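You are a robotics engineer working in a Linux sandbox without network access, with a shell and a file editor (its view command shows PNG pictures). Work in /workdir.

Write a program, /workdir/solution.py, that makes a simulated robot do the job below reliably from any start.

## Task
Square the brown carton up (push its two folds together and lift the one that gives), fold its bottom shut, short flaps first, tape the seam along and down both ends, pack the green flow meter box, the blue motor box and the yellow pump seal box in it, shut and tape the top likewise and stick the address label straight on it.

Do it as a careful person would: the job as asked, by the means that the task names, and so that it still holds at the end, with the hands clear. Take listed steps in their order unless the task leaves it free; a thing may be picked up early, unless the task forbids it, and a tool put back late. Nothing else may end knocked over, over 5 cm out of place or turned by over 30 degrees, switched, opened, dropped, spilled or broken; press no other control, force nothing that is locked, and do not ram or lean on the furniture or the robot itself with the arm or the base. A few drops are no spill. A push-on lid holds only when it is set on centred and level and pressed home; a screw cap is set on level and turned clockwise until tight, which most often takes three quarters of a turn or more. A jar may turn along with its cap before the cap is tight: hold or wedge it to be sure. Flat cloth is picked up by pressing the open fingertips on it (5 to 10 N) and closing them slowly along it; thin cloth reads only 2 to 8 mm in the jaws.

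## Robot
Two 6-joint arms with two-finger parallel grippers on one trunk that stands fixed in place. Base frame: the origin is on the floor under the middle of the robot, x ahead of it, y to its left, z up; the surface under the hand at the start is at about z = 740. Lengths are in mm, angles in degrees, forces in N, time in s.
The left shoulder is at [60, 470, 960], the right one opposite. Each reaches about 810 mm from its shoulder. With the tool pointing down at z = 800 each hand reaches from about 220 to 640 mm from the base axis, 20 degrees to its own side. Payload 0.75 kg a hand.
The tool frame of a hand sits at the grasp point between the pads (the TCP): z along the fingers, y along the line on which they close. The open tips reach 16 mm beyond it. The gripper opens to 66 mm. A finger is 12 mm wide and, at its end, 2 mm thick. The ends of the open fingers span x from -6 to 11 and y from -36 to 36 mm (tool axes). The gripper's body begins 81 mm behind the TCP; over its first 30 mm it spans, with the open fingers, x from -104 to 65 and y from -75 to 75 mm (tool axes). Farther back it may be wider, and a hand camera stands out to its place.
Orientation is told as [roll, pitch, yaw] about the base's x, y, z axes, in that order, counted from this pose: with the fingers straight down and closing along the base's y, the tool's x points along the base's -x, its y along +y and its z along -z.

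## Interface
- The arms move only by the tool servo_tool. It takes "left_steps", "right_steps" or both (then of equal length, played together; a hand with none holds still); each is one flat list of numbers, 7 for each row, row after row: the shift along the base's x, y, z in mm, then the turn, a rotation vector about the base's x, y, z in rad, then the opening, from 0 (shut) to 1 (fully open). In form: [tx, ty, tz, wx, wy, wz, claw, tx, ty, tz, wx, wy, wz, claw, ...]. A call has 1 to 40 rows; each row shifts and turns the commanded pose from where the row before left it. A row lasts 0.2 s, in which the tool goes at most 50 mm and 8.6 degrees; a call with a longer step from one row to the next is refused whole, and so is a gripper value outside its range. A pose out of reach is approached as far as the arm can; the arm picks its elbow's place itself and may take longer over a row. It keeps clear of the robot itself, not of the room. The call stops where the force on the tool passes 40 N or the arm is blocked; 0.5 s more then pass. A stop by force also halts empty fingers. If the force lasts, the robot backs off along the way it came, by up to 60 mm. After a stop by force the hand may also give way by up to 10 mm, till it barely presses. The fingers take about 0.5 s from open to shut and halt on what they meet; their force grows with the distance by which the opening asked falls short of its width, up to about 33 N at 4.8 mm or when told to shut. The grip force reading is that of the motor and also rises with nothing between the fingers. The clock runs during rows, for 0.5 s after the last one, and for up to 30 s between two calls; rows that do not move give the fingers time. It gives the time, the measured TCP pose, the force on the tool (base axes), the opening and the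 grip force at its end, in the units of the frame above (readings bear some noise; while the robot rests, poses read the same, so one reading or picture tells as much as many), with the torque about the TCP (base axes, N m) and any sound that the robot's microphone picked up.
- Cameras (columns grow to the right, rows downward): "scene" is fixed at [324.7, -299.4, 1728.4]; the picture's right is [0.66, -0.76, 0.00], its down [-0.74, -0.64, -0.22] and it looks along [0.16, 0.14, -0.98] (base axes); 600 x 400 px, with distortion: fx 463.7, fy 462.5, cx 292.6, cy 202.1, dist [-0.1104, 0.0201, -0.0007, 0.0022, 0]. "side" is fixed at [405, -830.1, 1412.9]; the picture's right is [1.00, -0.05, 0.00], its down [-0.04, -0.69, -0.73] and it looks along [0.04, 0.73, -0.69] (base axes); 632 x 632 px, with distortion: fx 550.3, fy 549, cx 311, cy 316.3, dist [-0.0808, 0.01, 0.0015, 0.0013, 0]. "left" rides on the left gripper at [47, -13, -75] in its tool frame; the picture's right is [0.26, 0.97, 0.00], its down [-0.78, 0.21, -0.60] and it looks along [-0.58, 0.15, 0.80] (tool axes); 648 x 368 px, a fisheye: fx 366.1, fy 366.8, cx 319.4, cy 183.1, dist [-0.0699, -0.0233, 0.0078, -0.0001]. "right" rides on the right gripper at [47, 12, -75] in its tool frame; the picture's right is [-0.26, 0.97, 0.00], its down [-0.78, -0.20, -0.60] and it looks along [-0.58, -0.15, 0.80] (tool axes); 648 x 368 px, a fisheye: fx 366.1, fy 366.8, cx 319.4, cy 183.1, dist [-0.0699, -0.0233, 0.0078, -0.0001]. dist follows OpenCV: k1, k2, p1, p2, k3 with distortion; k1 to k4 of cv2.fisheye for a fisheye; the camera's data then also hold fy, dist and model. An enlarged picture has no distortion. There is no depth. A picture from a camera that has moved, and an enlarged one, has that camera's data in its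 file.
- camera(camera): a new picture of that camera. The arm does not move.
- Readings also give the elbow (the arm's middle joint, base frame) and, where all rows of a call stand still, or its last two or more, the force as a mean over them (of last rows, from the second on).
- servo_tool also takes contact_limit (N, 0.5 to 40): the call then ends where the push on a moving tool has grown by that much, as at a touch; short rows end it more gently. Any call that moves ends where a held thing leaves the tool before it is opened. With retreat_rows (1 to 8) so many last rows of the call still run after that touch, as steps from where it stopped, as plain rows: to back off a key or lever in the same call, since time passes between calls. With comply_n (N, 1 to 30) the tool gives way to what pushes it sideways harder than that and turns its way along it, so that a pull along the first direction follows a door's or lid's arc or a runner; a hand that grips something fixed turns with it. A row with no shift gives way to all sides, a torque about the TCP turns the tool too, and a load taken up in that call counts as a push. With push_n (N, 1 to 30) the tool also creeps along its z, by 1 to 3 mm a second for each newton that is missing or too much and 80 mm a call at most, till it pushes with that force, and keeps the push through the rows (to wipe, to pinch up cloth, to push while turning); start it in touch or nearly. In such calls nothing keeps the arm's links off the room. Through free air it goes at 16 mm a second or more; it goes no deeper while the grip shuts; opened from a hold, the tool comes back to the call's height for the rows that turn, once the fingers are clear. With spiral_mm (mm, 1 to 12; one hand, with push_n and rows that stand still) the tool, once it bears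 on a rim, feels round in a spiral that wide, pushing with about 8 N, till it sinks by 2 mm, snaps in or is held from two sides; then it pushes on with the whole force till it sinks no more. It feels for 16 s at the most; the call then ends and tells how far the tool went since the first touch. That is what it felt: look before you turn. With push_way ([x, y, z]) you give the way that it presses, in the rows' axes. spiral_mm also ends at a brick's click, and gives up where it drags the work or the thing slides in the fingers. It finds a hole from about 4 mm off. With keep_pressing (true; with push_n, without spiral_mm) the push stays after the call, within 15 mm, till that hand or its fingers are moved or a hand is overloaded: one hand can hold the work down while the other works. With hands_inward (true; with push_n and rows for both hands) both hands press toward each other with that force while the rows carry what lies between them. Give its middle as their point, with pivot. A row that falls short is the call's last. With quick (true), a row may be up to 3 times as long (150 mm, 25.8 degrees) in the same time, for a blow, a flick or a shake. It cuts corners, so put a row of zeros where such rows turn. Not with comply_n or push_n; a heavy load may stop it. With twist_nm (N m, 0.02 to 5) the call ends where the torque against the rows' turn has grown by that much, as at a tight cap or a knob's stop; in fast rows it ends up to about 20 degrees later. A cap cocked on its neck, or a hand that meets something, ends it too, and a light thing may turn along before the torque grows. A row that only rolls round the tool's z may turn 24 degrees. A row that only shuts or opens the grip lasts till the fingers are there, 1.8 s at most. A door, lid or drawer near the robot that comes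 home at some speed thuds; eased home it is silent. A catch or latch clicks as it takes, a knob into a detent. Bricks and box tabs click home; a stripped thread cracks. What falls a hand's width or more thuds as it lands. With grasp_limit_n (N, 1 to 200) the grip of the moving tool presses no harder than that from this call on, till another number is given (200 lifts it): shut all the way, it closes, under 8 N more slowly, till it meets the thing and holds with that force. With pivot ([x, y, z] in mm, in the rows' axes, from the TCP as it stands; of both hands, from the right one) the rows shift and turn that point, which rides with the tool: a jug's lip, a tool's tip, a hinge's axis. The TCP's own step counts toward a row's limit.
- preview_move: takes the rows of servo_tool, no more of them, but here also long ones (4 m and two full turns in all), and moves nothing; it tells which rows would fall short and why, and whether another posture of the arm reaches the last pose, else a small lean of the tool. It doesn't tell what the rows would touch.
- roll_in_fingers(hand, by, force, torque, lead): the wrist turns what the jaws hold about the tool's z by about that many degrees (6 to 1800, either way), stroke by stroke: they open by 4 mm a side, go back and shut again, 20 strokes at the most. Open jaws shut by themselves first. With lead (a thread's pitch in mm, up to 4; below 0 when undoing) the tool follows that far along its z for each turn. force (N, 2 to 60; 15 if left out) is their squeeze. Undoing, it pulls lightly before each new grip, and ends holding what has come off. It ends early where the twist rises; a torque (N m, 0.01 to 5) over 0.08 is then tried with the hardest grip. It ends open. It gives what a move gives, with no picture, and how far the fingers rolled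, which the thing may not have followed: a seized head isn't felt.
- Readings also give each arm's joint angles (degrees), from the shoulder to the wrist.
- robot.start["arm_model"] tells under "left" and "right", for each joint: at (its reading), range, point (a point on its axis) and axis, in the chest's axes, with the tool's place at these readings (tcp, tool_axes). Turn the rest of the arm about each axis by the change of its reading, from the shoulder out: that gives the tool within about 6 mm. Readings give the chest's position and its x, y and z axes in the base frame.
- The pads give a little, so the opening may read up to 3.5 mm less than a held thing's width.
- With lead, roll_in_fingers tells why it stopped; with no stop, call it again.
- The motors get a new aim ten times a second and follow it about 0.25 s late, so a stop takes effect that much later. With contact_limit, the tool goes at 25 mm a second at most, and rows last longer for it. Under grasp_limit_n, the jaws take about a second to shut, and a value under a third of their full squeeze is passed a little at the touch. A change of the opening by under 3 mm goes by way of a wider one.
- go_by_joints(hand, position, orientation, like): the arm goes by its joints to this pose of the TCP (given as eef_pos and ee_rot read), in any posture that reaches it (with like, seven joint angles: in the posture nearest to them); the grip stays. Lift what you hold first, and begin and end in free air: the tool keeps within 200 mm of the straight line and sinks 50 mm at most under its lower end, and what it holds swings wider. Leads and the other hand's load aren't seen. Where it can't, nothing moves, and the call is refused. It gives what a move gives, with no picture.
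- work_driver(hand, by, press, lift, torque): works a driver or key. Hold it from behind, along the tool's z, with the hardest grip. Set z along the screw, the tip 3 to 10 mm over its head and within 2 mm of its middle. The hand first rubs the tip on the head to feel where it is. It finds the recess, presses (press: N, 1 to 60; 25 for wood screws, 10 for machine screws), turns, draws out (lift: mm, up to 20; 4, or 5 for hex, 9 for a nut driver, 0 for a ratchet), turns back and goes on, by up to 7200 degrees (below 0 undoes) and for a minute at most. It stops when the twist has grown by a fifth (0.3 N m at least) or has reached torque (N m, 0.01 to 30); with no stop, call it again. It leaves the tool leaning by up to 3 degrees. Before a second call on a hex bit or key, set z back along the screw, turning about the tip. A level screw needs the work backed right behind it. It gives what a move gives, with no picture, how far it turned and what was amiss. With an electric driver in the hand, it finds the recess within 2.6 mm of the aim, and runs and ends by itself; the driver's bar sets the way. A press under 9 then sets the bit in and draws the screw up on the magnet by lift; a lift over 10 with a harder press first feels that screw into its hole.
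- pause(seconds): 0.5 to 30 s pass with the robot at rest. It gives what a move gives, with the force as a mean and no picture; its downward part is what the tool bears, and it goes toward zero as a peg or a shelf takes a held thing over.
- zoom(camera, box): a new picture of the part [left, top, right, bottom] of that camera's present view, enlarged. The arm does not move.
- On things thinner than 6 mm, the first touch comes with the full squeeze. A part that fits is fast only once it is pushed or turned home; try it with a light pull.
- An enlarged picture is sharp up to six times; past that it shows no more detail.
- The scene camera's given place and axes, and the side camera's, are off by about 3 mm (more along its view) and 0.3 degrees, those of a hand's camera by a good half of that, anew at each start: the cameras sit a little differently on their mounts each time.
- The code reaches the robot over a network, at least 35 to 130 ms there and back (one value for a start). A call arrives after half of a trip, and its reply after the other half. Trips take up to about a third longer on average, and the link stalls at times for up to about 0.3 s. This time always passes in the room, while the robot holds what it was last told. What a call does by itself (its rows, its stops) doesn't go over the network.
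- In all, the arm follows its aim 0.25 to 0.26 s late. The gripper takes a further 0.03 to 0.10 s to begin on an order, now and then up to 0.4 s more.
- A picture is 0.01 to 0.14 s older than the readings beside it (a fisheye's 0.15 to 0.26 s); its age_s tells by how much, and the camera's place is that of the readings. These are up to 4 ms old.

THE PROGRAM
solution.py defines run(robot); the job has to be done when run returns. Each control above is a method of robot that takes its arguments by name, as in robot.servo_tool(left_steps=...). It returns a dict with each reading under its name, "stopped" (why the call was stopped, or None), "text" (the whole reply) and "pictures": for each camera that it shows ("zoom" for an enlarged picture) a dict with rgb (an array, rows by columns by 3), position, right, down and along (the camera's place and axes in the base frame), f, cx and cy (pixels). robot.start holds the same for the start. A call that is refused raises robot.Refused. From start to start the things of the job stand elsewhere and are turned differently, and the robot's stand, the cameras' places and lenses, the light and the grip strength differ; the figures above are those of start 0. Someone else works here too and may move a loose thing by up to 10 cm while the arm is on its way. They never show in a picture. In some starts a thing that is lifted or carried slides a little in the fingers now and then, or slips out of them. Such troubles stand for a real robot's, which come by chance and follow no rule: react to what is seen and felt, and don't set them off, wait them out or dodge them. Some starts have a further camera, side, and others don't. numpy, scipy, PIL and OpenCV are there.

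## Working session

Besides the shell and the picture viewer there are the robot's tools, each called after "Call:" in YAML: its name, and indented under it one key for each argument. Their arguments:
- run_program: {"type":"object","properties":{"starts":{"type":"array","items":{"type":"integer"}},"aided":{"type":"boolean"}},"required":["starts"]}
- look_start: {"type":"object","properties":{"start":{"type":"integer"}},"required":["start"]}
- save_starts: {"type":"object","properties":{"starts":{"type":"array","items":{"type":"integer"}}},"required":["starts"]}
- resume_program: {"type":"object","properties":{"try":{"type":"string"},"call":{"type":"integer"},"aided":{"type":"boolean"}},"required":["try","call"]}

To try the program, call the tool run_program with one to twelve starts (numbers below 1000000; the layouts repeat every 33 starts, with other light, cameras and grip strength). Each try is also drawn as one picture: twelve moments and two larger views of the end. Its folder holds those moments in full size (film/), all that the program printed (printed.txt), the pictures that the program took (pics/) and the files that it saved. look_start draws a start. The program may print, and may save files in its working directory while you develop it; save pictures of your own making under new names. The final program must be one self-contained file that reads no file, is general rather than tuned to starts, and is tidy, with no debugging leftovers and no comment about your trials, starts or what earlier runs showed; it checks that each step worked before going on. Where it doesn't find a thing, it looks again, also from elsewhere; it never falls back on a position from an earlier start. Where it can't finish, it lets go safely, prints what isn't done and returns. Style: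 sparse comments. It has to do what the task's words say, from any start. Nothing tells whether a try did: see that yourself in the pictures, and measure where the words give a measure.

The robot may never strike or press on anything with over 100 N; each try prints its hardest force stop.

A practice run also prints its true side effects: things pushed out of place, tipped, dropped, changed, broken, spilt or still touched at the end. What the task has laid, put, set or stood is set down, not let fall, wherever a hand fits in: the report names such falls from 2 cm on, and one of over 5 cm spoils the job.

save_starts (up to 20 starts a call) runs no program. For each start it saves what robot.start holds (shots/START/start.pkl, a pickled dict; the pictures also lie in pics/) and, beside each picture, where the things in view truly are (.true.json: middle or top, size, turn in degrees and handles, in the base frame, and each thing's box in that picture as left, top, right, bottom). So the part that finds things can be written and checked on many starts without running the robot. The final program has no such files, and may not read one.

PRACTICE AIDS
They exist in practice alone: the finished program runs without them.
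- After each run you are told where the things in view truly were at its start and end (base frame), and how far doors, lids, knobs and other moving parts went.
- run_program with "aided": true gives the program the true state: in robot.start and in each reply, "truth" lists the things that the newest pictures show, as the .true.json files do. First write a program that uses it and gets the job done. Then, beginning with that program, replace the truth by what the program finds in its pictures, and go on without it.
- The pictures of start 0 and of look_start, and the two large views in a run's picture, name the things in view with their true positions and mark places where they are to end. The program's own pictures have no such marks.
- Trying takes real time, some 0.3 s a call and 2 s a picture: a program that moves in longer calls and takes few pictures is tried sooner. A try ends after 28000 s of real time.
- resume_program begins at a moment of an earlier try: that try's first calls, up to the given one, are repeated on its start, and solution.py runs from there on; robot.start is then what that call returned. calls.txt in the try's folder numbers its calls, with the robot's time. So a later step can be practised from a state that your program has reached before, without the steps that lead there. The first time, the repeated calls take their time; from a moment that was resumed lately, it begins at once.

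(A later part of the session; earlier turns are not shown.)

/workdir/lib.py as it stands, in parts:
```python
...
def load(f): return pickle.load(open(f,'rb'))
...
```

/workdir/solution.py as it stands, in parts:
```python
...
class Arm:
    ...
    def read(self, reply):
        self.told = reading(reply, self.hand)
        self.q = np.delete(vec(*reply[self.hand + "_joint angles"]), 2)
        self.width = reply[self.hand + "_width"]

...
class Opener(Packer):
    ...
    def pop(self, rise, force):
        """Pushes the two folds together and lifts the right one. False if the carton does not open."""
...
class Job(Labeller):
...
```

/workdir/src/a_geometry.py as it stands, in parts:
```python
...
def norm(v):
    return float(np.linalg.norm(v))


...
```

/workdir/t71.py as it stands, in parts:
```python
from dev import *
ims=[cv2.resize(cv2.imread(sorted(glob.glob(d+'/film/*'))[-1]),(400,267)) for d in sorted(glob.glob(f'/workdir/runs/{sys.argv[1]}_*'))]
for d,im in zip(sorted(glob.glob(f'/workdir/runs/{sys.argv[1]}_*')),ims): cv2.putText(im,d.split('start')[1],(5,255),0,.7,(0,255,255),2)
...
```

```bash
cd /workdir; cat runs/097_start334/pics/647_scene.json; echo; for d in runs/097_*; do echo $d $(ls $d/pics/*_scene.png | tail -1) $(ls $d/pics/*_side.png 2>/dev/null | tail -1); done; tail -25 runs/097_start334/calls.txt; grep -n "^def \|^class \|    def " solution.py | head -220
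```

```text
{"position": [370.8, 661.4, 1169.8], "right": [-0.999, -0.0444, 0.0], "down": [-0.0158, 0.355, -0.9348], "along": [0.0415, -0.9338, -0.3553], "f": 459.5, "cx": 292.6, "cy": 202.1, "fy": 458.3, "dist": [-0.1104, 0.0201, -0.0007, 0.0022, 0], "model": "radial", "age_s": 0.131}
runs/097_start334 runs/097_start334/pics/647_scene.png runs/097_start334/pics/648_side.png
runs/097_start337 runs/097_start337/pics/586_scene.png runs/097_start337/pics/587_side.png
runs/097_start340 runs/097_start340/pics/613_scene.png runs/097_start340/pics/614_side.png
runs/097_start345 runs/097_start345/pics/614_scene.png runs/097_start345/pics/615_side.png
runs/097_start347 runs/097_start347/pics/691_scene.png runs/097_start347/pics/692_side.png
runs/097_start348 runs/097_start348/pics/661_scene.png runs/097_start348/pics/662_side.png
runs/097_start350 runs/097_start350/pics/618_scene.png runs/097_start350/pics/619_side.png
runs/097_start352 runs/097_start352/pics/619_scene.png runs/097_start352/pics/620_side.png
runs/097_start354 runs/097_start354/pics/574_scene.png runs/097_start354/pics/575_side.png
runs/097_start357 runs/097_start357/pics/595_scene.png runs/097_start357/pics/596_side.png
runs/097_start358 runs/097_start358/pics/590_scene.png runs/097_start358/pics/591_side.png
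runs/097_start361 runs/097_start361/pics/622_scene.png runs/097_start361/pics/623_side.png
611 981.2 s camera
612 981.3 s camera
613 981.4 s camera
614 981.6 s camera
615 985.5 s servo_tool
616 986.5 s servo_tool
617 988.1 s servo_tool
618 989.1 s servo_tool
619 990.1 s servo_tool
620 991.7 s servo_tool
621 992.7 s servo_tool
622 993.5 s servo_tool
623 995.2 s servo_tool
624 996.2 s servo_tool
625 997.2 s servo_tool
626 998.8 s servo_tool
627 999.8 s servo_tool
628 1000.7 s servo_tool
629 1002.3 s servo_tool
630 1003.4 s servo_tool
631 1004.7 s servo_tool
632 1006.3 s servo_tool
633 1007.3 s servo_tool
634 1008.5 s servo_tool
635 1012.3 s servo_tool
16:class Trouble(Exception):
20:class Slipped(Trouble):
26:def vec(*v):
30:def norm(v):
34:def unit(v):
38:def sin(a):
42:def cos(a):
46:def wrap(a, period=360):
50:def heading(v):
54:def spin(v):
58:def turn(axis, angle):
62:def between(R0, R1):
66:def axes(z, y):
72:def down(head, tilt=0, roll=0):
77:class Pose:
78:    def __init__(self, p, R=np.eye(3)):
82:    def __call__(self, u, v=0, w=0):
85:    def __matmul__(self, other):
88:    def __add__(self, shift):
91:    def __sub__(self, shift):
95:    def yaw(self):
98:    def inverse(self):
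101:    def world(self, points):
104:    def local(self, points):
107:    def toward(self, other, t):
111:def level(x, y, z, yaw):
115:def nudge(x):
119:def cuboid(size, middle=NONE):
124:def frustum(low, high, n):
130:class Block:
131:    def __init__(self, pose, size):
134:    def gap(self, points):
138:    def points(self):
144:class Cluster(Block):
147:    def __init__(self, pose, size, parts):
151:    def gap(self, points):
156:def clearance(points, blocks):
178:def tips(point, R, width=None, force=NONE):
182:def series(steps):
186:def fingers(width):
192:def reading(reply, hand):
197:class Arm:
200:    def __init__(self, hand, reply):
210:    def take_up(self, points=np.zeros((0, 3)), weight=0.0, nose=NONE):
214:    def read(self, reply):
219:    def chain(self, q):
229:    def fk(self, q):
232:    def stretch(self, pose):
235:    def ik(self, pose, bend=1):
250:    def slack(self, q):
255:    def lean(self, pose, limit=REACH - 6):
264:    def levers(self, q):
270:    def bias(self, levers, error=None):
275:    def actual(self):
279:    def pose(self):
283:    def tip(self):
286:    def cloud(self, width=None):
289:    def give(self, q, force):
296:    def anchor(self):
302:    def command(self, q, force):
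309:    def goal(self):
313:class Arms:
314:    def __init__(self, robot):
320:    def take(self, reply):
326:    def wait(self, seconds):
329:    def play(self, tracks, **options):
355:    def halted(arm, rows, on_line):
364:    def move(self, left=None, right=None, speed=120, rate=36, **options):
383:    def go(self, arm, way, **options):
386:    def glide(self, left=None, right=None, within=None, **options):
398:    def fly(self, arm, way, **options):
401:    def sweep(self, routes, speed=210, rate=38):
415:    def grip(self, arm, width):
428:def camera_pose(picture):
432:def ramp(value, low, high):
436:def sample(image, uv):
441:def grey_of(rgb):
453:class View:
454:    def __init__(self, name, picture, grey=None):
463:    def map(self, colour):
476:    def project(self, points, pose=None):
493:    def hide(self, points):
500:    def of(self, image, points):
505:    def at(self, colour, points):
509:def seen(views, colour, points):
515:def grid(xs, ys, z):
519:def blobs(views, colour, z, close, narrow=3):
532:def rims(quads):
536:def outline(view, pose, quads, colour, span):
567:def fit(views, model, guess, spread, spans=(24, 16, 10, 6, 4, 4), placed=lambda x, view: view.pose):
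613:def carton(shear=0, upper=(0, 0, 0, 0), lower=(0, 0, 0, 0)):
631:def panels(pose, flaps, inward=False):
641:def lying(base, angle):
646:def disc(middle, radius, height):
665:def gun_model(pose):
669:def box_model(colour, size, x):
673:def lying_model(x):
677:def label_model(x):
681:def best_fit(views, model, guesses, spread, **options):
685:def each_and_all(views):
689:def stances(colour):
695:def fit_box(views, colour, guesses, sizes):
702:def find_box(views, colour, sizes, near=None):
716:def find_flat(views):
729:def brown_places(views, z, yaw):
735:def find_gun(views, near=None):
750:def find_fallen_gun(views):
767:def find_label(views):
778:class Eyes(Arms):
779:    def __init__(self, robot):
785:    def placed(self, view, mount, error=None):
791:    def view(self, name):
805:    def look(self, *arms):
809:    def steepest(views):
812:    def obstacles(self, *without):
815:    def room(self, arm, route, blocks):
824:    def fits(arm, pose, blocks, width=JAW, bend=1, slack=3):
831:    def route(self, arm, goal, *without):
849:    def travel(self, left=None, right=None, without=(), **options):
860:    def send(self, arm, aim, *without, **options):
863:    def rest(self, *arms):
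868:    def outlooks(self, arm, target, count):
890:    def skyline(self):
893:    def search(self, finder, where, what):
914:    def calibrate(self, views, flat, boxes):
921:        def model(x):
925:        def placed(x, view):
953:def grasps(size):
961:def pitch_of(grasp):
965:def girth(box, grasp):
969:def alike(box, other, within):
974:class Packer(Eyes):
976:    def upright(self):
979:    def masked(self, views):
987:    def see_box(self, colour, views):
991:        def finder(some):
1003:    def options(self, arm, colour, box=None, blocks=None):
1017:    def gettable(self, colour, box, *without):
1022:    def pressing(self, arm, points, width, name, strained=False):
1037:    def slide(self, ways, force):
1039:        def aims(i, up=0, press=0):
1050:    def pull(self, colour):
1074:    def plan_parking(self, colour, zones, for_right=False):
1109:    def free_slot(self, colour):
1113:        def room(slot):
1120:    def plan_packing(self, colour):
1139:    def second_look(self, colour, arm):
1156:    def pick(self, colour, arm, grasp):
1182:    def put(self, arm, place, opening, height=35):
1194:    def release(self, arm, opening):
1199:    def lose(self, arm, opening):
1207:    def carry(self, colour, plan, height=35):
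1220:    def first_parking(self, zones, but=None):
1227:    def clear_space(self, zones):
1245:    def packed(self, colour):
1251:    def packing_move(self, colour):
1264:    def pack(self):
1289:def lying_block(base, angle=0, margin=0, height=None):
1295:def left_fold(base, gap=0, up=0, force=NONE):
1300:def right_fold(base, angle, gap=0, up=0, force=NONE):
1306:def cradle(base, angle, gap=0, up=0, push=0, press=0):
1316:def flap_pinch(pose, angle, out=0, pitch=6):
1322:class Opener(Packer):
1323:    def see_lying(self, *angles):
1324:        def finder(views):
1339:    def approach_lying(self, **aims):
1346:    def fixtures(self):
1349:    def flat_room(self, base):
1353:    def unease(self, base):
1366:    def work_block(self, work=None):
1369:    def work_zone(self, work):
1372:    def crowding(self, work):
1379:    def choose_places(self):
1388:    def drag_path(self):
1395:        def steps(path):
1402:        def cost(path):
1408:    def zones(self):
1414:    def drag(self):
1416:        def on(arm, spot, width):
1434:    def line_up(self):
1447:    def pop(self, rise, force):
1461:        def both(angle, push):
1478:    def overbend(self):
1505:    def square_up(self):
1520:    def lift_by_flap(self):
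1550:def short_flap(box, side, angle, force=0, gap=0, up=0):
1560:def over_shorts(box, up, force=0):
1564:def flap_edge(box, side, angle, push=0, press=0, up=0, back=0):
1572:def long_flap(box, side, angle, push=0, press=0, gap=0, up=0, along=28):
1580:def on_longs(where, box, *step, **place):
1584:def over_seam(box, up=0, width=None, force=0, aside=0):
1589:def beside_seam(box, up=0, force=0, aside=0):
1593:def inside_flap(box, side, angle, push=0, press=0, gap=0, up=0):
1600:def squeeze(box, angle, up, force=0, gap=0):
1608:class Folder(Opener):
1609:    def stand(self, pose, flaps):
1616:    def fit_carton(self, views):
1620:        def model(x):
1623:        def fitted(guess):
1626:        def better(old, guesses):
1642:    def outlined(self, flap):
1646:    def uncovered(self, flap, views):
1652:    def see_carton(self):
1653:        def finder(views):
1665:    def stand_up(self):
1676:    def approach(self, **aims):
1683:    def settle(self):
1702:    def fold_shorts(self):
1706:        def both(angle, force=0, **place):
1723:    def crease_longs(self):
1746:    def press_longs(self):
1756:    def shut(self):
1779:    def roll_over(self):
1792:    def splay(self):
1796:        def both(*step, **place):
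1806:    def unsplay(self):
1809:        def both(*step, **place):
1829:class Taper(Folder):
1830:    def lay_gun(self, pose, lie=FLAT_GUN):
1834:    def hold_gun(self, grasp):
```

View /workdir/runs/097_start334/film.png

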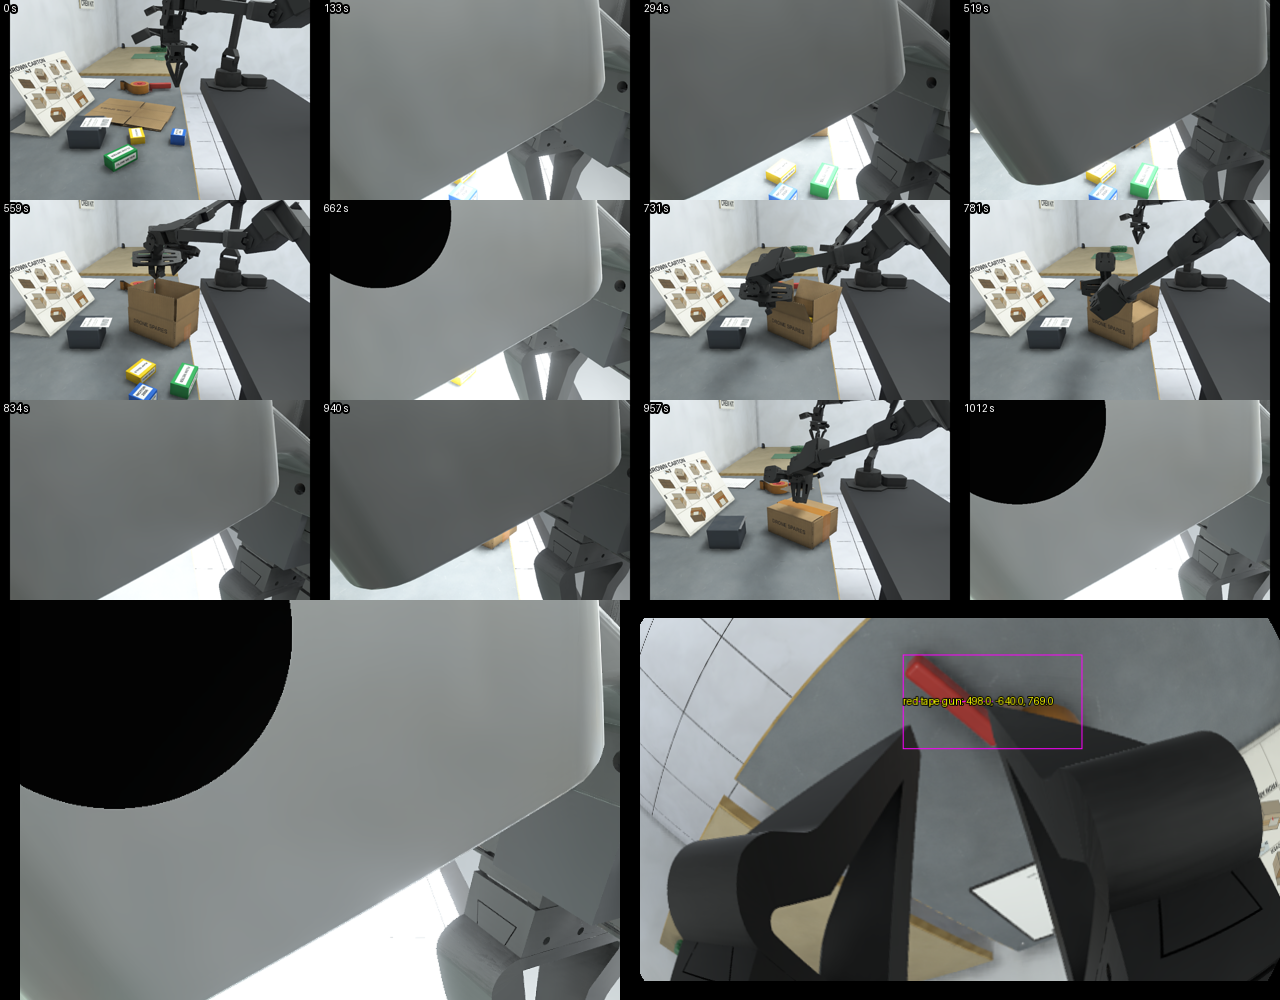

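```bash
cd /workdir; cat > t72.py <<'EOF'
import sys, glob, json, cv2, numpy as np
def proj(j,P):
    P=np.array(P,float)-j['position']; c=np.stack([P@np.array(j[k]) for k in('right','down','along')],-1)
    K=np.array([[j['f'],0,j['cx']],[0,j.get('fy',j['f']),j['cy']],[0,0,1]])
    return cv2.projectPoints(c,np.zeros(3),np.zeros(3),K,np.array(j['dist'],float))[0][:,0]
def crop(f,n=320):
    im=cv2.imread(f); j=json.load(open(f[:-3]+'json'))
    xs,ys=np.meshgrid(np.arange(250,700,8.),np.arange(-300,300,8.))
    P=np.stack([xs.ravel(),ys.ravel(),np.full(xs.size,800.)],-1); uv=proj(j,P).round().astype(int)
    ok=(uv[:,0]>=0)&(uv[:,1]>=0)&(uv[:,0]<im.shape[1])&(uv[:,1]<im.shape[0])
    h=cv2.cvtColor(im,cv2.COLOR_BGR2HSV)[uv[ok,1],uv[ok,0]]
    b=(h[:,0]>6)&(h[:,0]<24)&(h[:,1]>70)&(h[:,2]>50)
    c=np.median(P[ok][b],0) if b.sum()>20 else np.array([430,0,800.])
    u=proj(j,[c])[0]; r=165*j['f']/np.linalg.norm(c-j['position'])
    M=np.array([[n/2/r,0,n/2-u[0]*n/2/r],[0,n/2/r,n/2-u[1]*n/2/r]])
    return cv2.warpAffine(im,M,(n,n),flags=cv2.INTER_CUBIC)
ds=sorted(glob.glob(f'runs/{sys.argv[1]}_*'))
T=[]
for d in ds:
    t=[crop(sorted(glob.glob(f'{d}/pics/*_{c}.png'))[-1]) for c in('scene','side') if glob.glob(f'{d}/pics/*_{c}.png')]
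    t+=[t[0]*0]*(2-len(t)); t=np.hstack(t); cv2.putText(t,d.split('start')[1],(5,22),0,.7,(0,255,255),2); T.append(t)
for k in range(0,len(T),6):
    t=T[k:k+6]; t+=[t[0]*0]*(6-len(t))
    cv2.imwrite(f'v/end{k//6}.png',np.vstack([np.hstack(t[i:i+2]) for i in range(0,6,2)]))
EOF
./py t72.py 097; ls v/end*
```

```text
v/end0.png
v/end1.png
```

View /workdir/v/end0.png

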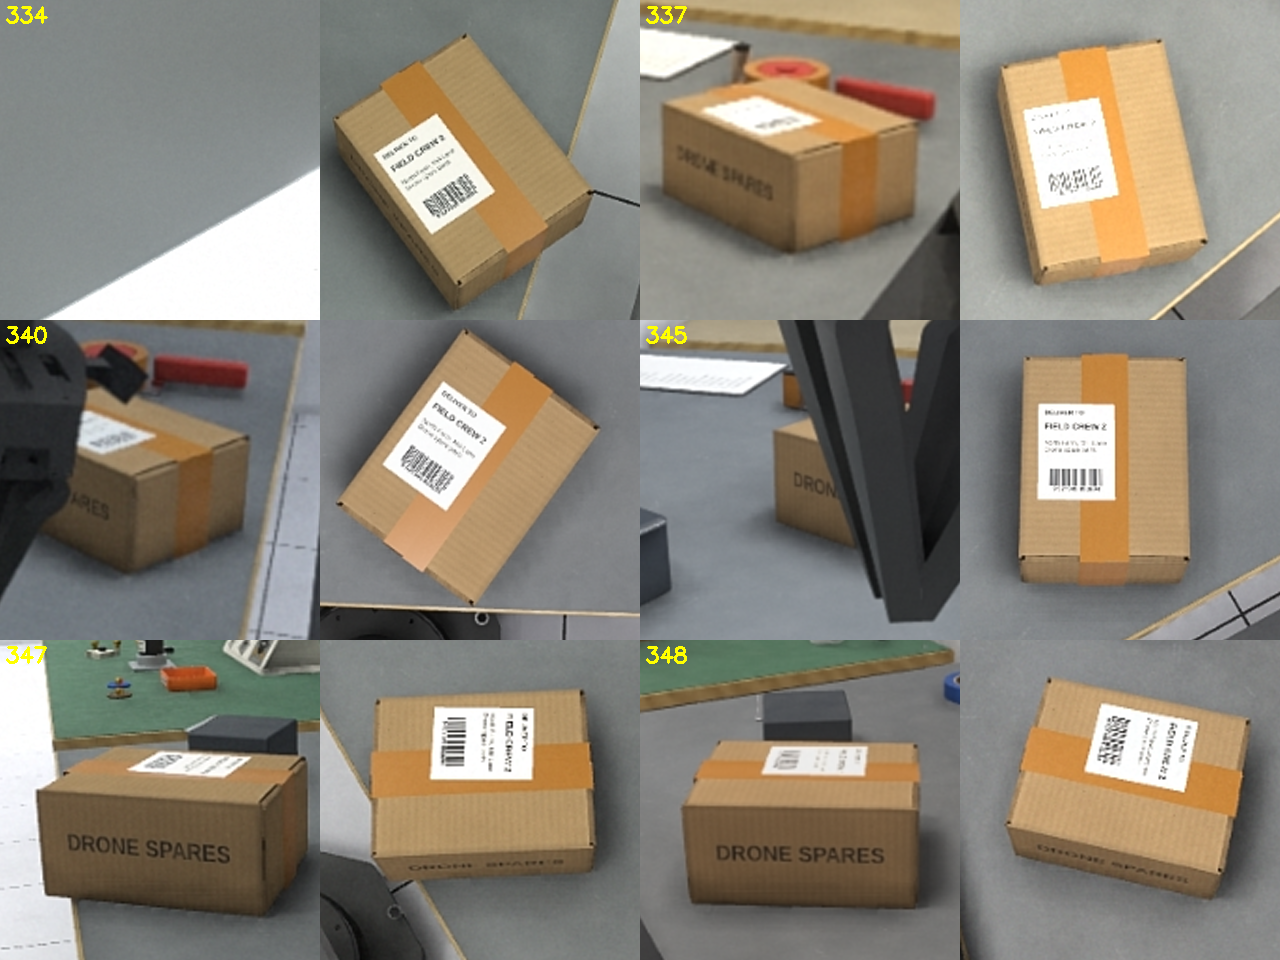

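View /workdir/v/end1.png

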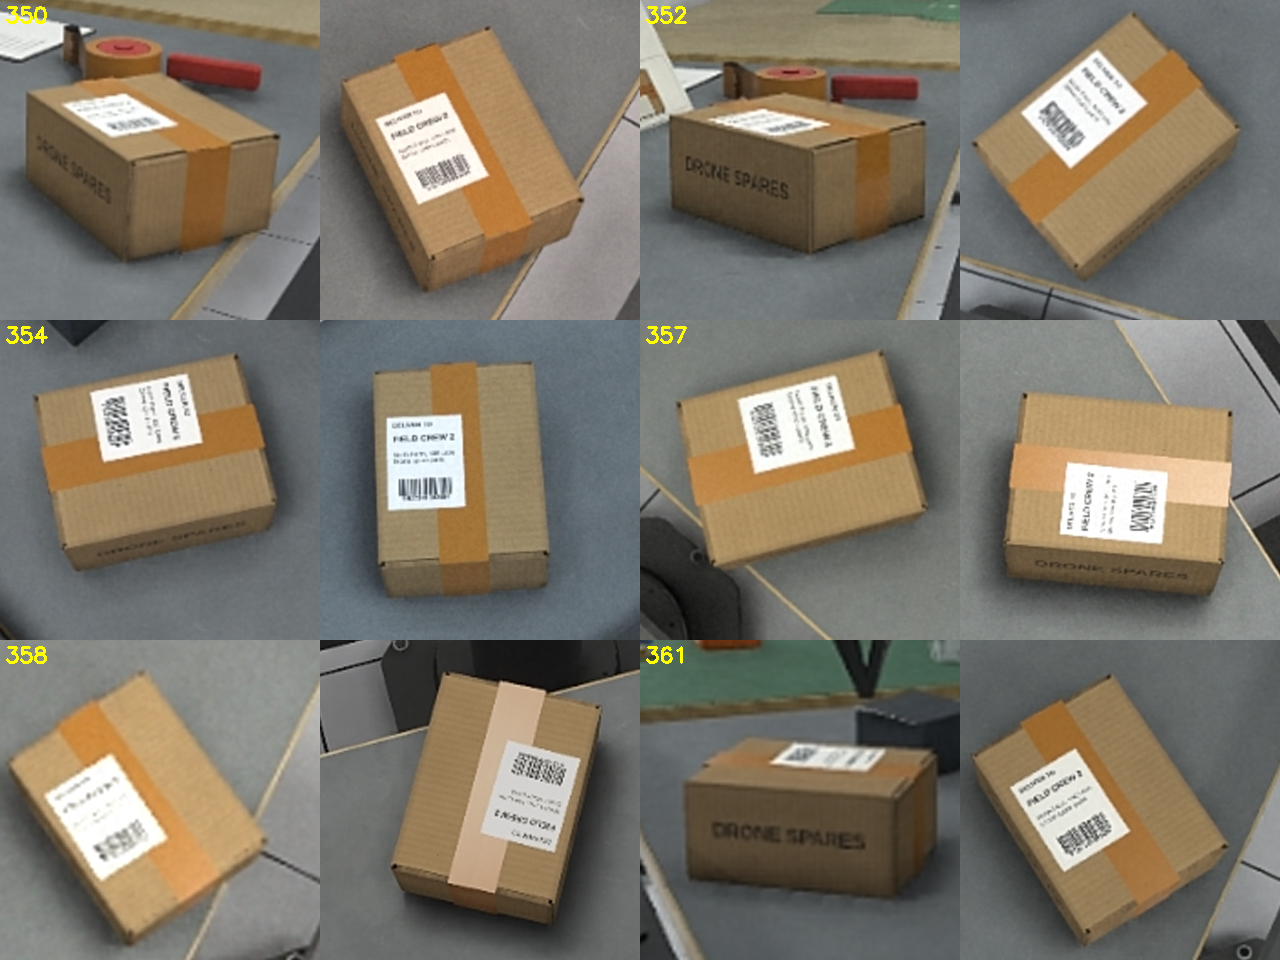

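```bash
cd /workdir; for r in 094 095 096 097; do echo $r; stat -c '%y' runs/${r}_*/calls.txt | sort | sed -n '1p;$p'; stat -c '%y' runs/${r}_*/solution.py | sort | sed -n '1p;$p'; done; stat -c '%y %n' main_097.py solution.py; echo; for d in runs/*; do s=${d##*start}; if ! ls $d/pics/*_side.png >/dev/null 2>&1; then echo -n "$(basename $d) "; fi; done; echo; ls shots | tr '\n' ' '; echo; ls runs | sed 's/.*start//' | sort -n | uniq | tr '\n' ' '
```

```text
094
1970-01-01 00:00:00.000000000 +0000
1970-01-01 00:00:00.000000000 +0000
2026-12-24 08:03:41.578318087 +0000
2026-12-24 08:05:17.205169106 +0000
095
1970-01-01 00:00:00.000000000 +0000
1970-01-01 00:00:00.000000000 +0000
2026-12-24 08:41:20.818833720 +0000
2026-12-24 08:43:21.132757254 +0000
096
1970-01-01 00:00:00.000000000 +0000
1970-01-01 00:00:00.000000000 +0000
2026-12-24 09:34:20.062906414 +0000
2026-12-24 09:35:58.820114118 +0000
097
1970-01-01 00:00:00.000000000 +0000
1970-01-01 00:00:00.000000000 +0000
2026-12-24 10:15:59.426949707 +0000
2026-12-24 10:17:30.160616467 +0000
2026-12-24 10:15:10.739955414 +0000 main_097.py
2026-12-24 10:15:10.735154109 +0000 solution.py

003_start0 004_start0 005_start21 006_start5 007_start5 008_start5 009_start5 010_start5 011_start5 012_start5 013_start5 014_start5 015_start5 016_start5 017_start5 018_start5 019_start5 020_start5 022_start5 023_start5 024_start5 025_start5 026_start5 027_start5 028_start5 029_start5 030_start5 031_start5 032_start5 033_start5 034_start5 035_start5 036_start5 037_start5 038_start5 039_start5 040_start5 041_start5 042_start5 043_start5 044_start5 045_start5 046_start5 047_start5 048_start5 049_start5 050_start5 051_start5 052_start1 052_start6 053_start5 054_start5 055_start5 056_start5 057_start5 058_start5 059_start5 060_start11 060_start2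 060_start40 061_start0 061_start11 061_start19 061_start23 061_start5 061_start6 062_start0 062_start11 062_start3 062_start5 063_start0 064_start0 065_start0 066_start11 066_start27 066_start3 067_start27 068_start27 069_start27 070_start27 071_start3 072_start27 073_start11 073_start3 073_start5 074_start3 075_start3 076_start3 077_start0 077_start1 077_start11 077_start2 077_start23 077_start7 078_start7 079_start0 079_start1 079_start11 079_start14 079_start17 079_start2 079_start23 079_start4 080_start0 080_start13 080_start17 080_start2 080_start20 080_start23 080_start28 080_start30 080_start4 080_start6 080_start8 080_start9 081_start1 081_start10 081_start11 081_start12 081_start14 081_start15 081_start16 081_start18 081_start19 081_start3 081_start5 081_start7 082_start16 082_start21 082_start22 082_start24 082_start25 082_start26 082_start27 082_start29 082_start3 082_start31 082_start32 082_start7 083_start102 083_start104 083_start109 083_start110 083_start113 083_start117 083_start118 083_start120 083_start123 083_start127 083_start129 083_start130 084_start0 084_start10 084_start118 084_start123 084_start127 084_start2 084_start22 084_start23 084_start27 084_start31 084_start4 084_start9 085_start0 085_start13 085_start2 085_start3 085_start5 085_start6 085_start8 085_start9 086_start0 086_start2 086_start3 086_start5 086_start6 086_start9 087_start133 087_start136 087_start137 087_start144 087_start147 087_start151 087_start153 087_start154 087_start156 087_start158 087_start160 087_start162 088_start165 088_start167 088_start171 088_start172 088_start173 088_start174 088_start178 088_start181 088_start182 088_start184 088_start185 088_start188 
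0 1 10 11 12 13 14 15 16 17 18 185 19 2 20 21 22 23 24 25 26 27 28 29 3 30 31 32 33 34 35 36 37 38 39 4 40 41 42 43 44 45 46 47 48 49 5 50 51 52 6 7 8 9 
0 1 2 3 4 5 6 7 8 9 10 11 12 13 14 15 16 17 18 19 20 21 22 23 24 25 26 27 28 29 30 31 32 40 102 104 109 110 113 117 118 120 123 127 129 130 133 136 137 144 147 151 153 154 156 158 160 162 165 167 171 172 173 174 178 181 182 184 185 188 201 208 209 212 216 217 223 225 227 229 230 231 232 233 235 238 240 242 245 248 251 252 255 256 257 259 260 261 264 267 269 270 272 277 283 285 290 293 296 297 300 309 311 334 337 340 345 347 348 350 352 354 357 358 361 
```

```bash
cd /workdir; ./py - <<'EOF'
import glob,pickle,os,re,json
import numpy as np
for d in sorted(glob.glob('shots/*'),key=lambda s:int(s.split('/')[1])):
    s=pickle.load(open(d+'/start.pkl','rb')); P=s['pictures']; n=int(d.split('/')[1])
    print(n,n%33,'side' in P, 'scene along z %.2f'%P['scene']['along'][2], ('side %.2f'%P['side']['along'][2]) if 'side' in P else '')
for d in sorted(glob.glob('runs/09[3-7]*')):
    n=int(d.split('start')[1]); j=sorted(glob.glob(d+'/pics/*_scene.json'))
    if j: print(d,n%33,bool(glob.glob(d+'/pics/*_side.png')), json.load(open(j[0]))['along'][2])
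EOF
sed -n 2215,2355p solution.py
```

```text
0 0 True scene along z -0.98 side -0.69
1 1 True scene along z -0.43 side -0.97
2 2 True scene along z -0.44 side -0.96
3 3 True scene along z -0.42 side -0.96
4 4 True scene along z -0.44 side -0.95
5 5 True scene along z -0.98 side -0.58
6 6 True scene along z -0.47 side -0.97
7 7 True scene along z -0.98 side -0.97
8 8 True scene along z -0.24 side -0.92
9 9 True scene along z -0.38 side -0.99
10 10 True scene along z -0.27 side -0.95
11 11 True scene along z -0.99 side -0.60
12 12 True scene along z -0.18 side -0.94
13 13 True scene along z -0.39 side -0.92
14 14 True scene along z -0.98 side -0.95
15 15 True scene along z -0.24 side -0.98
16 16 True scene along z -0.46 side -0.99
17 17 True scene along z -0.48 side -1.00
18 18 True scene along z -0.29 side -0.93
19 19 True scene along z -0.95 side -0.92
20 20 True scene along z -0.39 side -0.94
21 21 True scene along z -0.91 side -0.93
22 22 True scene along z -0.97 side -0.95
23 23 True scene along z -1.00 side -0.75
24 24 True scene along z -0.96 side -0.96
25 25 True scene along z -0.90 side -0.94
26 26 True scene along z -0.30 side -0.98
27 27 True scene along z -0.22 side -1.00
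28 28 True scene along z -0.97 side -0.94
29 29 True scene along z -0.95 side -0.98
30 30 True scene along z -0.35 side -0.99
31 31 True scene along z -0.52 side -0.93
32 32 True scene along z -0.36 side -0.98
33 0 True scene along z -0.34 side -0.99
34 1 True scene along z -0.28 side -0.97
35 2 True scene along z -0.29 side -0.97
36 3 True scene along z -1.00 side -0.60
37 4 True scene along z -0.31 side -0.98
38 5 True scene along z -0.92 side -0.98
39 6 True scene along z -0.22 side -0.96
40 7 True scene along z -0.97 side -0.97
41 8 True scene along z -0.36 side -0.94
42 9 True scene along z -0.36 side -0.91
43 10 True scene along z -0.40 side -0.99
44 11 True scene along z -1.00 side -0.76
45 12 True scene along z -0.98 side -0.67
46 13 True scene along z -0.33 side -0.97
47 14 True scene along z -0.93 side -0.89
48 15 True scene along z -0.44 side -0.94
49 16 True scene along z -0.95 side -0.91
50 17 True scene along z -0.44 side -0.97
51 18 True scene along z -0.24 side -0.96
52 19 True scene along z -0.23 side -0.93
185 20 True scene along z -0.26 side -0.93
runs/093_start0 0 True -0.9763
runs/093_start11 11 True -0.9922
runs/093_start20 20 True -0.3899
runs/093_start3 3 True -0.4246
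runs/093_start5 5 True -0.9807
runs/093_start9 9 True -0.3812
runs/094_start231 0 True -0.4197
runs/094_start232 1 True -0.2961
runs/094_start233 2 True -0.3442
runs/094_start235 4 True -0.4043
runs/094_start238 7 True -0.97
runs/094_start240 9 True -0.3537
runs/094_start242 11 True -0.9567
runs/094_start245 14 True -0.9628
runs/094_start248 17 True -0.3664
runs/094_start251 20 True -0.9927
runs/094_start252 21 True -0.3992
runs/094_start255 24 True -0.9722
runs/095_start248 17 True -0.3664
runs/095_start256 25 True -0.6215
runs/095_start257 26 True -0.9314
runs/095_start259 28 True -0.4612
runs/095_start260 29 True -0.4032
runs/095_start261 30 True -0.4917
runs/095_start264 0 True -0.3669
runs/095_start267 3 True -0.3331
runs/095_start269 5 True -0.9577
runs/095_start270 6 True -0.9848
runs/095_start272 8 True -0.3744
runs/095_start277 13 True -0.3132
runs/096_start269 5 True -0.9577
runs/096_start270 6 True -0.9848
runs/096_start277 13 True -0.3132
runs/096_start283 19 True -0.4047
runs/096_start285 21 True -0.9358
runs/096_start290 26 True -0.2978
runs/096_start293 29 True -0.412
runs/096_start296 32 True -0.9377
runs/096_start297 0 True -0.2197
runs/096_start300 3 True -0.3507
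runs/096_start309 12 True -0.2993
runs/096_start311 14 True -0.2563
runs/097_start334 4 True -0.3553
runs/097_start337 7 True -0.3382
runs/097_start340 10 True -0.3451
runs/097_start345 15 True -0.3399
runs/097_start347 17 True -0.2461
runs/097_start348 18 True -0.3518
runs/097_start350 20 True -0.4115
runs/097_start352 22 True -0.1728
runs/097_start354 24 True -0.9516
runs/097_start357 27 True -0.9564
runs/097_start358 28 True -0.9888
runs/097_start361 31 True -0.2628
            return self.search(finder, self.carton(0, 0, TOP), "the label")
        return None

    def smooth(self, place):
        for width, v in ((22, 0), (22, 26), (JAW, 26), (JAW, 0), (JAW, -26), (22, -26)):
            self.fly(self.right, dab(place, 0, v, 18, 0, width))
            self.go(self.right, [dab(place, 0, v, 0, 0, width), dab(place, 0, v, 0, 6, width)], speed=40)
            self.fly(self.right, dab(place, 0, v, 18, 0, width))
        self.fly(self.right, dab(place, 0, 0, 80, 0, 22))

    def stick_label(self):
        left = self.left
        for _ in range(4):
            if left not in self.held:
                self.settle()
                label = "label" not in self.things and self.stuck_label()
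                if label:
                    self.send(self.right, dab(label, 0, 0, 60, 0, 22))
                    self.smooth(label)
                    self.rest()
                    return
                self.take_label()
            hold = self.held[left][1]
            self.send(left, label_pinch(self.carton @ LABEL_PLACE, hold, 0, 90, tilt=30))
            self.see_carton()
            shift = self.label_in_hand(hold)
            if shift:
                self.lay_on(self.carton @ LABEL_PLACE, hold, shift)
            else:
                self.release(left, 26)
        raise Trouble("the label does not get on the carton")

# ---------------------------------------------------------------- the job

class Job(Labeller):
    def __init__(self, robot):
        super().__init__(robot)
        self.carton, self.shear, self.pushed, self.strips, self.rolled = None, 0.0, set(), [], False
        self.gun_home = self.last_carried = self.doubted = None
        self.stances = {colour: stances(colour)[:1] for colour in BOXES}     # how each box may be lying
        self.leeway = dict.fromkeys(BOXES, -2)      # the least gap at which a hand goes for a box

    def survey(self):
        self.things["unknown"] = Block(Pose((500, 0, TABLE + 40)), (600, 2000, 80))
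        self.rest()
        flat = self.search(lambda views: find_flat(self.steepest(views)), vec(430, -200, TABLE), "the carton")
        views = self.look()
        boxes = {c: box for c in BOXES for box in [find_box(self.steepest(views), c, self.stances[c])] if box}
        middle = (level(flat[0], flat[1], TABLE, flat[2]) @ MIDDLE).p
        tours = {arm: self.outlooks(arm, middle + Y * (70 - 30 * arm.side), 7) for arm in self.both}
        for stops in zip(*tours.values()):
            self.sweep({arm: self.route(arm, q) for arm, q in zip(tours, stops)})
            self.wait(0.5)
            views += [self.view(hand) for hand in HANDS]
        self.rest()
        now = self.search(lambda some: find_flat(self.steepest(some)), middle, "the carton")
        again = self.steepest(self.look())
        shifts = [norm(box.pose.p - (find_box(again, c, self.stances[c], box) or box).pose.p) for c, box in boxes.items()]
        if max(shifts + [norm(now[:2] - flat[:2])]) > 10:
            raise Trouble("something has moved")
        found = self.calibrate(views, flat, boxes)
        if not found:
            raise Trouble("the cameras' pictures do not agree")
        self.base, self.angle = level(*found.x[:2], TABLE, found.x[2]), FLAT
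        self.see_lying(FLAT)
        self.lay_gun(self.search(find_gun, vec(440, -580, TABLE), "the tape gun"))
        self.lay_label(self.search(find_label, vec(540, 130, FEEDER_TOP), "the label"))
        views = self.look()
        for colour in BOXES:
            self.see_box(colour, views)
        del self.things["unknown"]

    def pack_all(self):
        self.settle()
        for _ in range(3):
            if max(self.flaps[::2]) > -18:
                self.splay()
                self.settle()
        self.pack()

    def recover(self):
        """Takes the hands back from wherever they stopped, and sets down what they hold."""
        for arm, (name, _) in list(self.held.items()):
            if name == "carton" and arm.width > 0.5:
                self.go(arm, Aim(arm.pose - Z * 25, None, -Z * 2), speed=40)
            if name == "carton" or name != "label" and arm.width < 8:
                self.lose(arm, 40)
                if name == "gun":
                    self.lay_gun(level(*arm.pose.p[:2], TABLE + 29, 0))
        for arm in self.both:
            if arm.pose.p[2] < self.skyline() + 40 and np.abs(arm.joints - REST).max() > 4:
                back = arm.lean(arm.pose @ Pose(-Z * 30) + Z * 15)
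                self.fly(arm, [Aim(back), Aim(arm.lean(back + Z * 80))], speed=80)
        for arm in self.both + self.both[:1]:
            with contextlib.suppress(Trouble):
                if arm not in self.held:
                    self.rest(arm)
        for arm, (name, _) in list(self.held.items()):
            if name == "gun":
                self.put_gun()
            elif name in BOXES:
                self.put(arm, self.origin, JAW)
        self.rest()

    def give_up(self):
        if self.held.get(self.left, [""])[0] == "label":
            self.send(self.left, label_pinch(self.label, self.held[self.left][1], 10, 40))
            self.go(self.left, label_pinch(self.label, self.held[self.left][1], 10, 8), speed=40)
            self.release(self.left, 26)
        self.recover()

    def attempt(self, step):
        """Runs the step, and again after a trouble. Gives the last trouble, or None."""
        for _ in range(5):
            try:
                return step()
            except Exception as error:
                trouble = error
            for _ in range(2):
                    self.recover()
                    break
        return trouble

    def steps(self):
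        return [("finding the things", self.survey), ("squaring the carton", self.square_up),
                ("standing it up", self.stand_up), ("shutting the bottom", self.shut), ("taping the bottom", self.tape),
                ("turning the carton over", self.turn_over), ("packing", self.pack_all), ("shutting the top", self.shut),
                ("taping the top", self.tape), ("sticking the label on", self.stick_label)]


def run(robot):
    job = Job(robot)
    steps = job.steps()
    for i, (_, step) in enumerate(steps):
        trouble = job.attempt(step)
        if trouble:
                job.give_up()
            print("Stopped: %s. Not done: %s." % (trouble, ", ".join(name for name, _ in steps[i:])))
            return
```

```bash
cd /workdir; cat mk; ls; ls src; sed -n 775,812p solution.py; sed -n 2195,2217p solution.py; diff <(cat runs/096_start309/solution.py) main_097.py | head -150
```

```text
#!/bin/bash
cd /workdir; cat src/*.py > main.py; python3 -m pyflakes main.py 2>/dev/null || python3 -c "import ast;ast.parse(open('main.py').read())"
__pycache__
cams.txt
chk.py
d1.txt
d2.txt
dev.py
devsol.py
drop.py
dry.py
e1.py
e10.py
e11.py
e12.py
e13.py
e14.py
e2.py
e3.py
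e4.py
e5.py
e6.py
e7.py
e8.py
e9.py
eng.py
ex.py
exp_grip.py
exp_gun.py
exp_long.py
exp_overbend.py
exp_pop.py
exp_pop2.py
fitk.py
inject.txt
lay.pkl
lib.py
log.pkl
main.py
main_088.py
main_094b.py
main_096.py
main_097.py
main_old.py
mk
mklay.py
pics
py
rl
runs
seed.txt
sh.py
shots
solution.py
src
st
start0
stats.py
stop.txt
sub.py
t1.py
t10.py
t11.py
t12.py
t13.py
t14.py
t15.py
t16.py
t17.py
t18.py
t19.py
t2.py
t20.py
t21.py
t22.py
t23.py
t24.py
t25.py
t26.py
t27.py
t28.py
t29.py
t3.py
t4.py
t41.py
t5.py
t6.py
t7.py
t70.py
t71.py
t72.py
t73.py
t74.py
t75.py
t76.py
t77.py
t78.py
t79.py
t8.py
t80.py
t81.py
t82.py
t83.py
t9.py
tab.py
v
a_geometry.py
b_arms.py
c_sight.py
d_things.py
e_eyes.py
f_boxes.py
g_flat.py
h_flaps.py
i_tape.py
j_label.py
k_job.py

# ---------------------------------------------------------------- looking and finding the way

class Eyes(Arms):
    def __init__(self, robot):
        super().__init__(robot)
        self.mounts = {name: np.zeros(6) for name in robot.start["pictures"]}
        self.greys = {}
        self.things, self.held = {}, {}

    def placed(self, view, mount, error=None):
        if view.name not in HANDS:
            return view.told @ nudge(mount)
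        arm = getattr(self, view.name)
        return arm.fk(view.q + arm.bias(view.levers, error)) @ view.lens @ nudge(mount)

    def view(self, name):
        view = View(name, self.robot.camera(camera=name)["pictures"][name], self.greys.get(name))
        for arm in self.both:
            if arm.hand == name:
                view.q, view.levers, view.lens = arm.q, arm.levers(arm.q), arm.fk(arm.q).inverse() @ view.told
        view.pose = self.placed(view, self.mounts[name])
        for arm in self.both:
            tool, joints, _ = arm.chain(arm.actual)
            for part in fingers(arm.width) + BODY * (name != arm.hand):
                view.hide(tool.world(part))
            for ends in (joints[1:3], joints[2:4]) * (name != arm.hand):
                view.hide(np.vstack([cuboid((66, 66, 66), end).reshape(-1, 3) for end in ends]))
        return view

    def look(self, *arms):
        return [self.view(name) for name in [*sorted(set(self.mounts) - set(HANDS)), *(arm.hand for arm in arms)]]

    @staticmethod
    def steepest(views):
        return [max(views, key=lambda view: unit(view.pose.p - (430, -200, TABLE))[2])]

    def obstacles(self, *without):
        back = 12 - 7 * abs(askew)
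        self.approach(right=dab(place, 30, -60, 70))
        self.fly(left, pinch(-back, 55), within=2)
        self.go(left, [pinch(-0.8 * back, 42), pinch(-0.25 * back, 22), pinch(0, 8)], speed=35)
        self.fly(right, [pin(50), pin(20)], within=3)
        self.go(right, [pin(), pin(0, 5)], speed=40)
        self.go(left, pinch(0, 11, 10))
        self.release(left, 10)
        self.go(left, pinch(30, 14), speed=30)
        self.fly(left, pinch(70, 50))
        self.fly(right, pin(30))

    def stuck_label(self):
        """The label's pose on the carton, or None."""
        def finder(views):
            guesses = [(*self.carton(0, v, TOP), self.carton.yaw + yaw) for v in (30, 0) for yaw in (0, -25, 25)]
            fits = (best_fit(some, label_model, guesses, (15, 15, 0.5, 10)) for some in each_and_all(views))
            return next((level(*f.x) for f in fits if f.share > 0.6 and f.length > (140 if f.share > 0.9 else 200)), None)

        with contextlib.suppress(Trouble):
            return self.search(finder, self.carton(0, 0, TOP), "the label")
        return None

1,16c1,2345
< import sys; sys.path.insert(0,'/workdir')
< from dev import *
< STOP=open('/workdir/stop.txt').read().strip()
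< TRIES=3
< NAMES='survey square stand shut1 tape1 flip pack shut2 tape2 label'.split()
< class D(DevMixin,Job):
<     def attempt(s,step):
<         n=[]
<         def f():
<             try: return step()
<             except (Trouble,s.robot.Refused) as e:
<                 w=[f'{x.name}:{x.lineno}' for x in traceback.extract_tb(e.__traceback__)][1:5]
<                 log('TROUBLE',repr(e)[:200],*w); print('%.0fs'%s.robot.t,str(e)[:90],w[1:3]); s.look(); n.append(1)
<                 if len(n)>=TRIES: raise SystemError('enough')
<                 raise
<         return super().attempt(f)
---
> """Squares, tapes, packs, shuts and labels the carton. Millimetres, degrees and newtons throughout."""
> import contextlib
> import itertools
> import re
> from collections import namedtuple
> 
> import cv2
> import numpy as np
> 
> X, Y, Z = np.eye(3)
> NONE = np.zeros(3)
> HANDS = ("left", "right")
> TABLE = 740.0
> 
> 
> class Trouble(Exception):
>     pass
> 
> 
> class Slipped(Trouble):
>     pass
> 
> 
> # ---------------------------------------------------------------- geometry
> 
> def vec(*v):
>     return np.array(v, float)
> 
> 
> def norm(v):
>     return float(np.linalg.norm(v))
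> 
> 
> def unit(v):
>     return v / norm(v)
> 
> 
> def sin(a):
>     return np.sin(np.radians(a))
> 
> 
> def cos(a):
>     return np.cos(np.radians(a))
> 
> 
> def wrap(a, period=360):
>     return (a + period / 2) % period - period / 2
> 
> 
> def heading(v):
>     return float(np.degrees(np.arctan2(v[1], v[0])))
> 
> 
> def spin(v):
>     return cv2.Rodrigues(np.radians(v))[0]
> 
> 
> def turn(axis, angle):
>     return spin(unit(axis) * angle)
> 
> 
> def between(R0, R1):
>     return np.degrees(cv2.Rodrigues(R1 @ R0.T)[0].ravel())
> 
> 
> def axes(z, y):
>     z = unit(z)
>     y = unit(y - z * (y @ z))
>     return np.column_stack([np.cross(y, z), y, z])
> 
> 
> def down(head, tilt=0, roll=0):
>     """The tool's axes with the fingers down, leaning by tilt so that they point toward the heading."""
>     return turn(Z, head) @ turn(Y, -tilt) @ turn(Z, roll) @ np.diag([-1.0, 1, -1])
> 
> 
> class Pose:
>     def __init__(self, p, R=np.eye(3)):
>         self.p, self.R = np.array(p, float), R
>         self.u, self.v, self.w = R.T
> 
>     def __call__(self, u, v=0, w=0):
>         return self.p + self.R @ (u, v, w)
> 
>     def __matmul__(self, other):
>         return Pose(self(*other.p), self.R @ other.R)
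> 
>     def __add__(self, shift):
>         return Pose(self.p + shift, self.R)
> 
>     def __sub__(self, shift):
>         return Pose(self.p - shift, self.R)
> 
>     @property
>     def yaw(self):
>         return heading(self.u)
> 
>     def inverse(self):
>         return Pose(-self.p @ self.R, self.R.T)
> 
>     def world(self, points):
>         return points @ self.R.T + self.p
> 
>     def local(self, points):
>         return (points - self.p) @ self.R
> 
>     def toward(self, other, t):
>         return Pose(self.p + (other.p - self.p) * t, spin(between(self.R, other.R) * t) @ self.R)
> 
> 
> def level(x, y, z, yaw):
>     return Pose((x, y, z), turn(Z, yaw))
> 
> 
> def nudge(x):
>     return Pose(x[:3], spin(x[3:6]))
> 
> 
> def cuboid(size, middle=NONE):
>     face = vec([-1, -1, 1], [1, -1, 1], [1, 1, 1], [-1, 1, 1])
>     return np.array([np.roll(face * (1, 1, s), k, 1) for k in range(3) for s in (1, -1)]) * size / 2 + middle
> 
> 
> def frustum(low, high, n):
>     """Points through the solid between two rectangles, each given as (x0, x1, y0, y1, z)."""
>     return np.array([(x, y, r[4]) for r in np.linspace(low, high, n[2])
>                      for x in np.linspace(r[0], r[1], n[0]) for y in np.linspace(r[2], r[3], n[1])])
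> 
> 
> class Block:
>     def __init__(self, pose, size):
>         self.pose, self.size = pose, np.array(size, float)
```

```bash
cd /workdir; cat devsol.py; cat inject.txt stop.txt; grep -n "side\|inject\|INJ" dev.py | head -30; for d in runs/096_*; do echo "== $d"; cat $d/printed.txt | head -8; done
```

```text
import sys; sys.path.insert(0,'/workdir')
from dev import *
STOP=open('/workdir/stop.txt').read().strip()
TRIES=3
NAMES='survey square stand shut1 tape1 flip pack shut2 tape2 label'.split()
class D(DevMixin,Job):
    def attempt(s,step):
        n=[]
        def f():
            try: return step()
            except (Trouble,s.robot.Refused) as e:
                w=[f'{x.name}:{x.lineno}' for x in traceback.extract_tb(e.__traceback__)][1:5]
                log('TROUBLE',repr(e)[:200],*w); print('%.0fs'%s.robot.t,str(e)[:90],w[1:3]); s.look(); n.append(1)
                if len(n)>=TRIES: raise SystemError('enough')
                raise
        return super().attempt(f)
def run(robot):
    s,name=D.begin(robot); S=[f for _,f in s.steps()]
    for n,f in list(zip(NAMES,S))[NAMES.index(name)+1 if name else 0:]:
        try: bad=s.attempt(f)
        except Exception as e:
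            log(traceback.format_exc()); print(n,repr(e)[:200],[f.lineno for f in traceback.extract_tb(e.__traceback__)][1:6]); s.look(); return
        if bad: print('GAVE UP',n); log('GAVE UP',n); return
        s.mark(n)
        if n==STOP: s.look(); return
label
68:        if getattr(s,'inject','')==('top' if s.upright else 'bottom'):
69:            s.inject=''; s.grip(s.right,27); s.wait(.5); s.grip(s.right,0); log('INJECTED')
92:                del s.mounts[(min if mode=='steep' else max)(('scene','side'),key=lambda n:robot.start['pictures'][n]['position'][2])]
94:            for l in open('/workdir/inject.txt'):
96:                if norm(vec(*pickle.load(open(f'/workdir/shots/{k}/start.pkl','rb'))['left_eef_pos'])-robot.start['left_eef_pos'])<1: s.inject=what
== runs/096_start269
== runs/096_start270
== runs/096_start277
1210s a thing slipped out of the fingers ['return_gun:2105', 'put_gun:1993']
1337s cannot find the label ['take_label:2155', 'find_label:2141']
1372s cannot find the label ['take_label:2155', 'find_label:2141']
1408s cannot find the label ['take_label:2155', 'find_label:2141']
1443s cannot find the label ['take_label:2155', 'find_label:2141']
1478s cannot find the label ['take_label:2155', 'find_label:2141']
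GAVE UP label
== runs/096_start283
== runs/096_start285
== runs/096_start290
== runs/096_start293
== runs/096_start296
== runs/096_start297
== runs/096_start300
== runs/096_start309
547s the arm stopped in row 3 (left hand): the force on the tool passed its limit at 40 N (the  ['pack:1278', 'carry:1211']
== runs/096_start311
```

```bash
cd /workdir; sed -n 84,97p dev.py; cp main_097.py solution.py; cat >> solution.py <<'EOF'


_run, _attempt = run, Job.attempt


def run(robot):
    if "truth" in robot.start:
        robot.start["pictures"].pop("side", None)

        def attempt(self, step):
            def told():
                try:
                    return step()
                except Exception as error:
                    print(step.__name__, repr(error)[:140])
                    raise
            assert "side" not in self.mounts
            return _attempt(self, told)
        Job.attempt = attempt
    _run(robot)
EOF
python3 -c "import ast;ast.parse(open('solution.py').read())"; cp solution.py test_noside.py
```

```text
        s.t0=r.t; log('MARK',name,r.n,'t %.0f'%r.t)
    @classmethod
    def begin(cls,robot):
        r=Proxy(robot)
        if robot.start['t']==0:
            s=cls(r)
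            mode=dict(l.split() for l in open('/workdir/cams.txt')).get(os.getcwd().split('start')[-1])
            if mode:
                del s.mounts[(min if mode=='steep' else max)(('scene','side'),key=lambda n:robot.start['pictures'][n]['position'][2])]
                log('CAMS',mode,list(s.mounts))
            for l in open('/workdir/inject.txt'):
                k,what=l.split()
                if norm(vec(*pickle.load(open(f'/workdir/shots/{k}/start.pkl','rb'))['left_eef_pos'])-robot.start['left_eef_pos'])<1: s.inject=what
            return s,None
```

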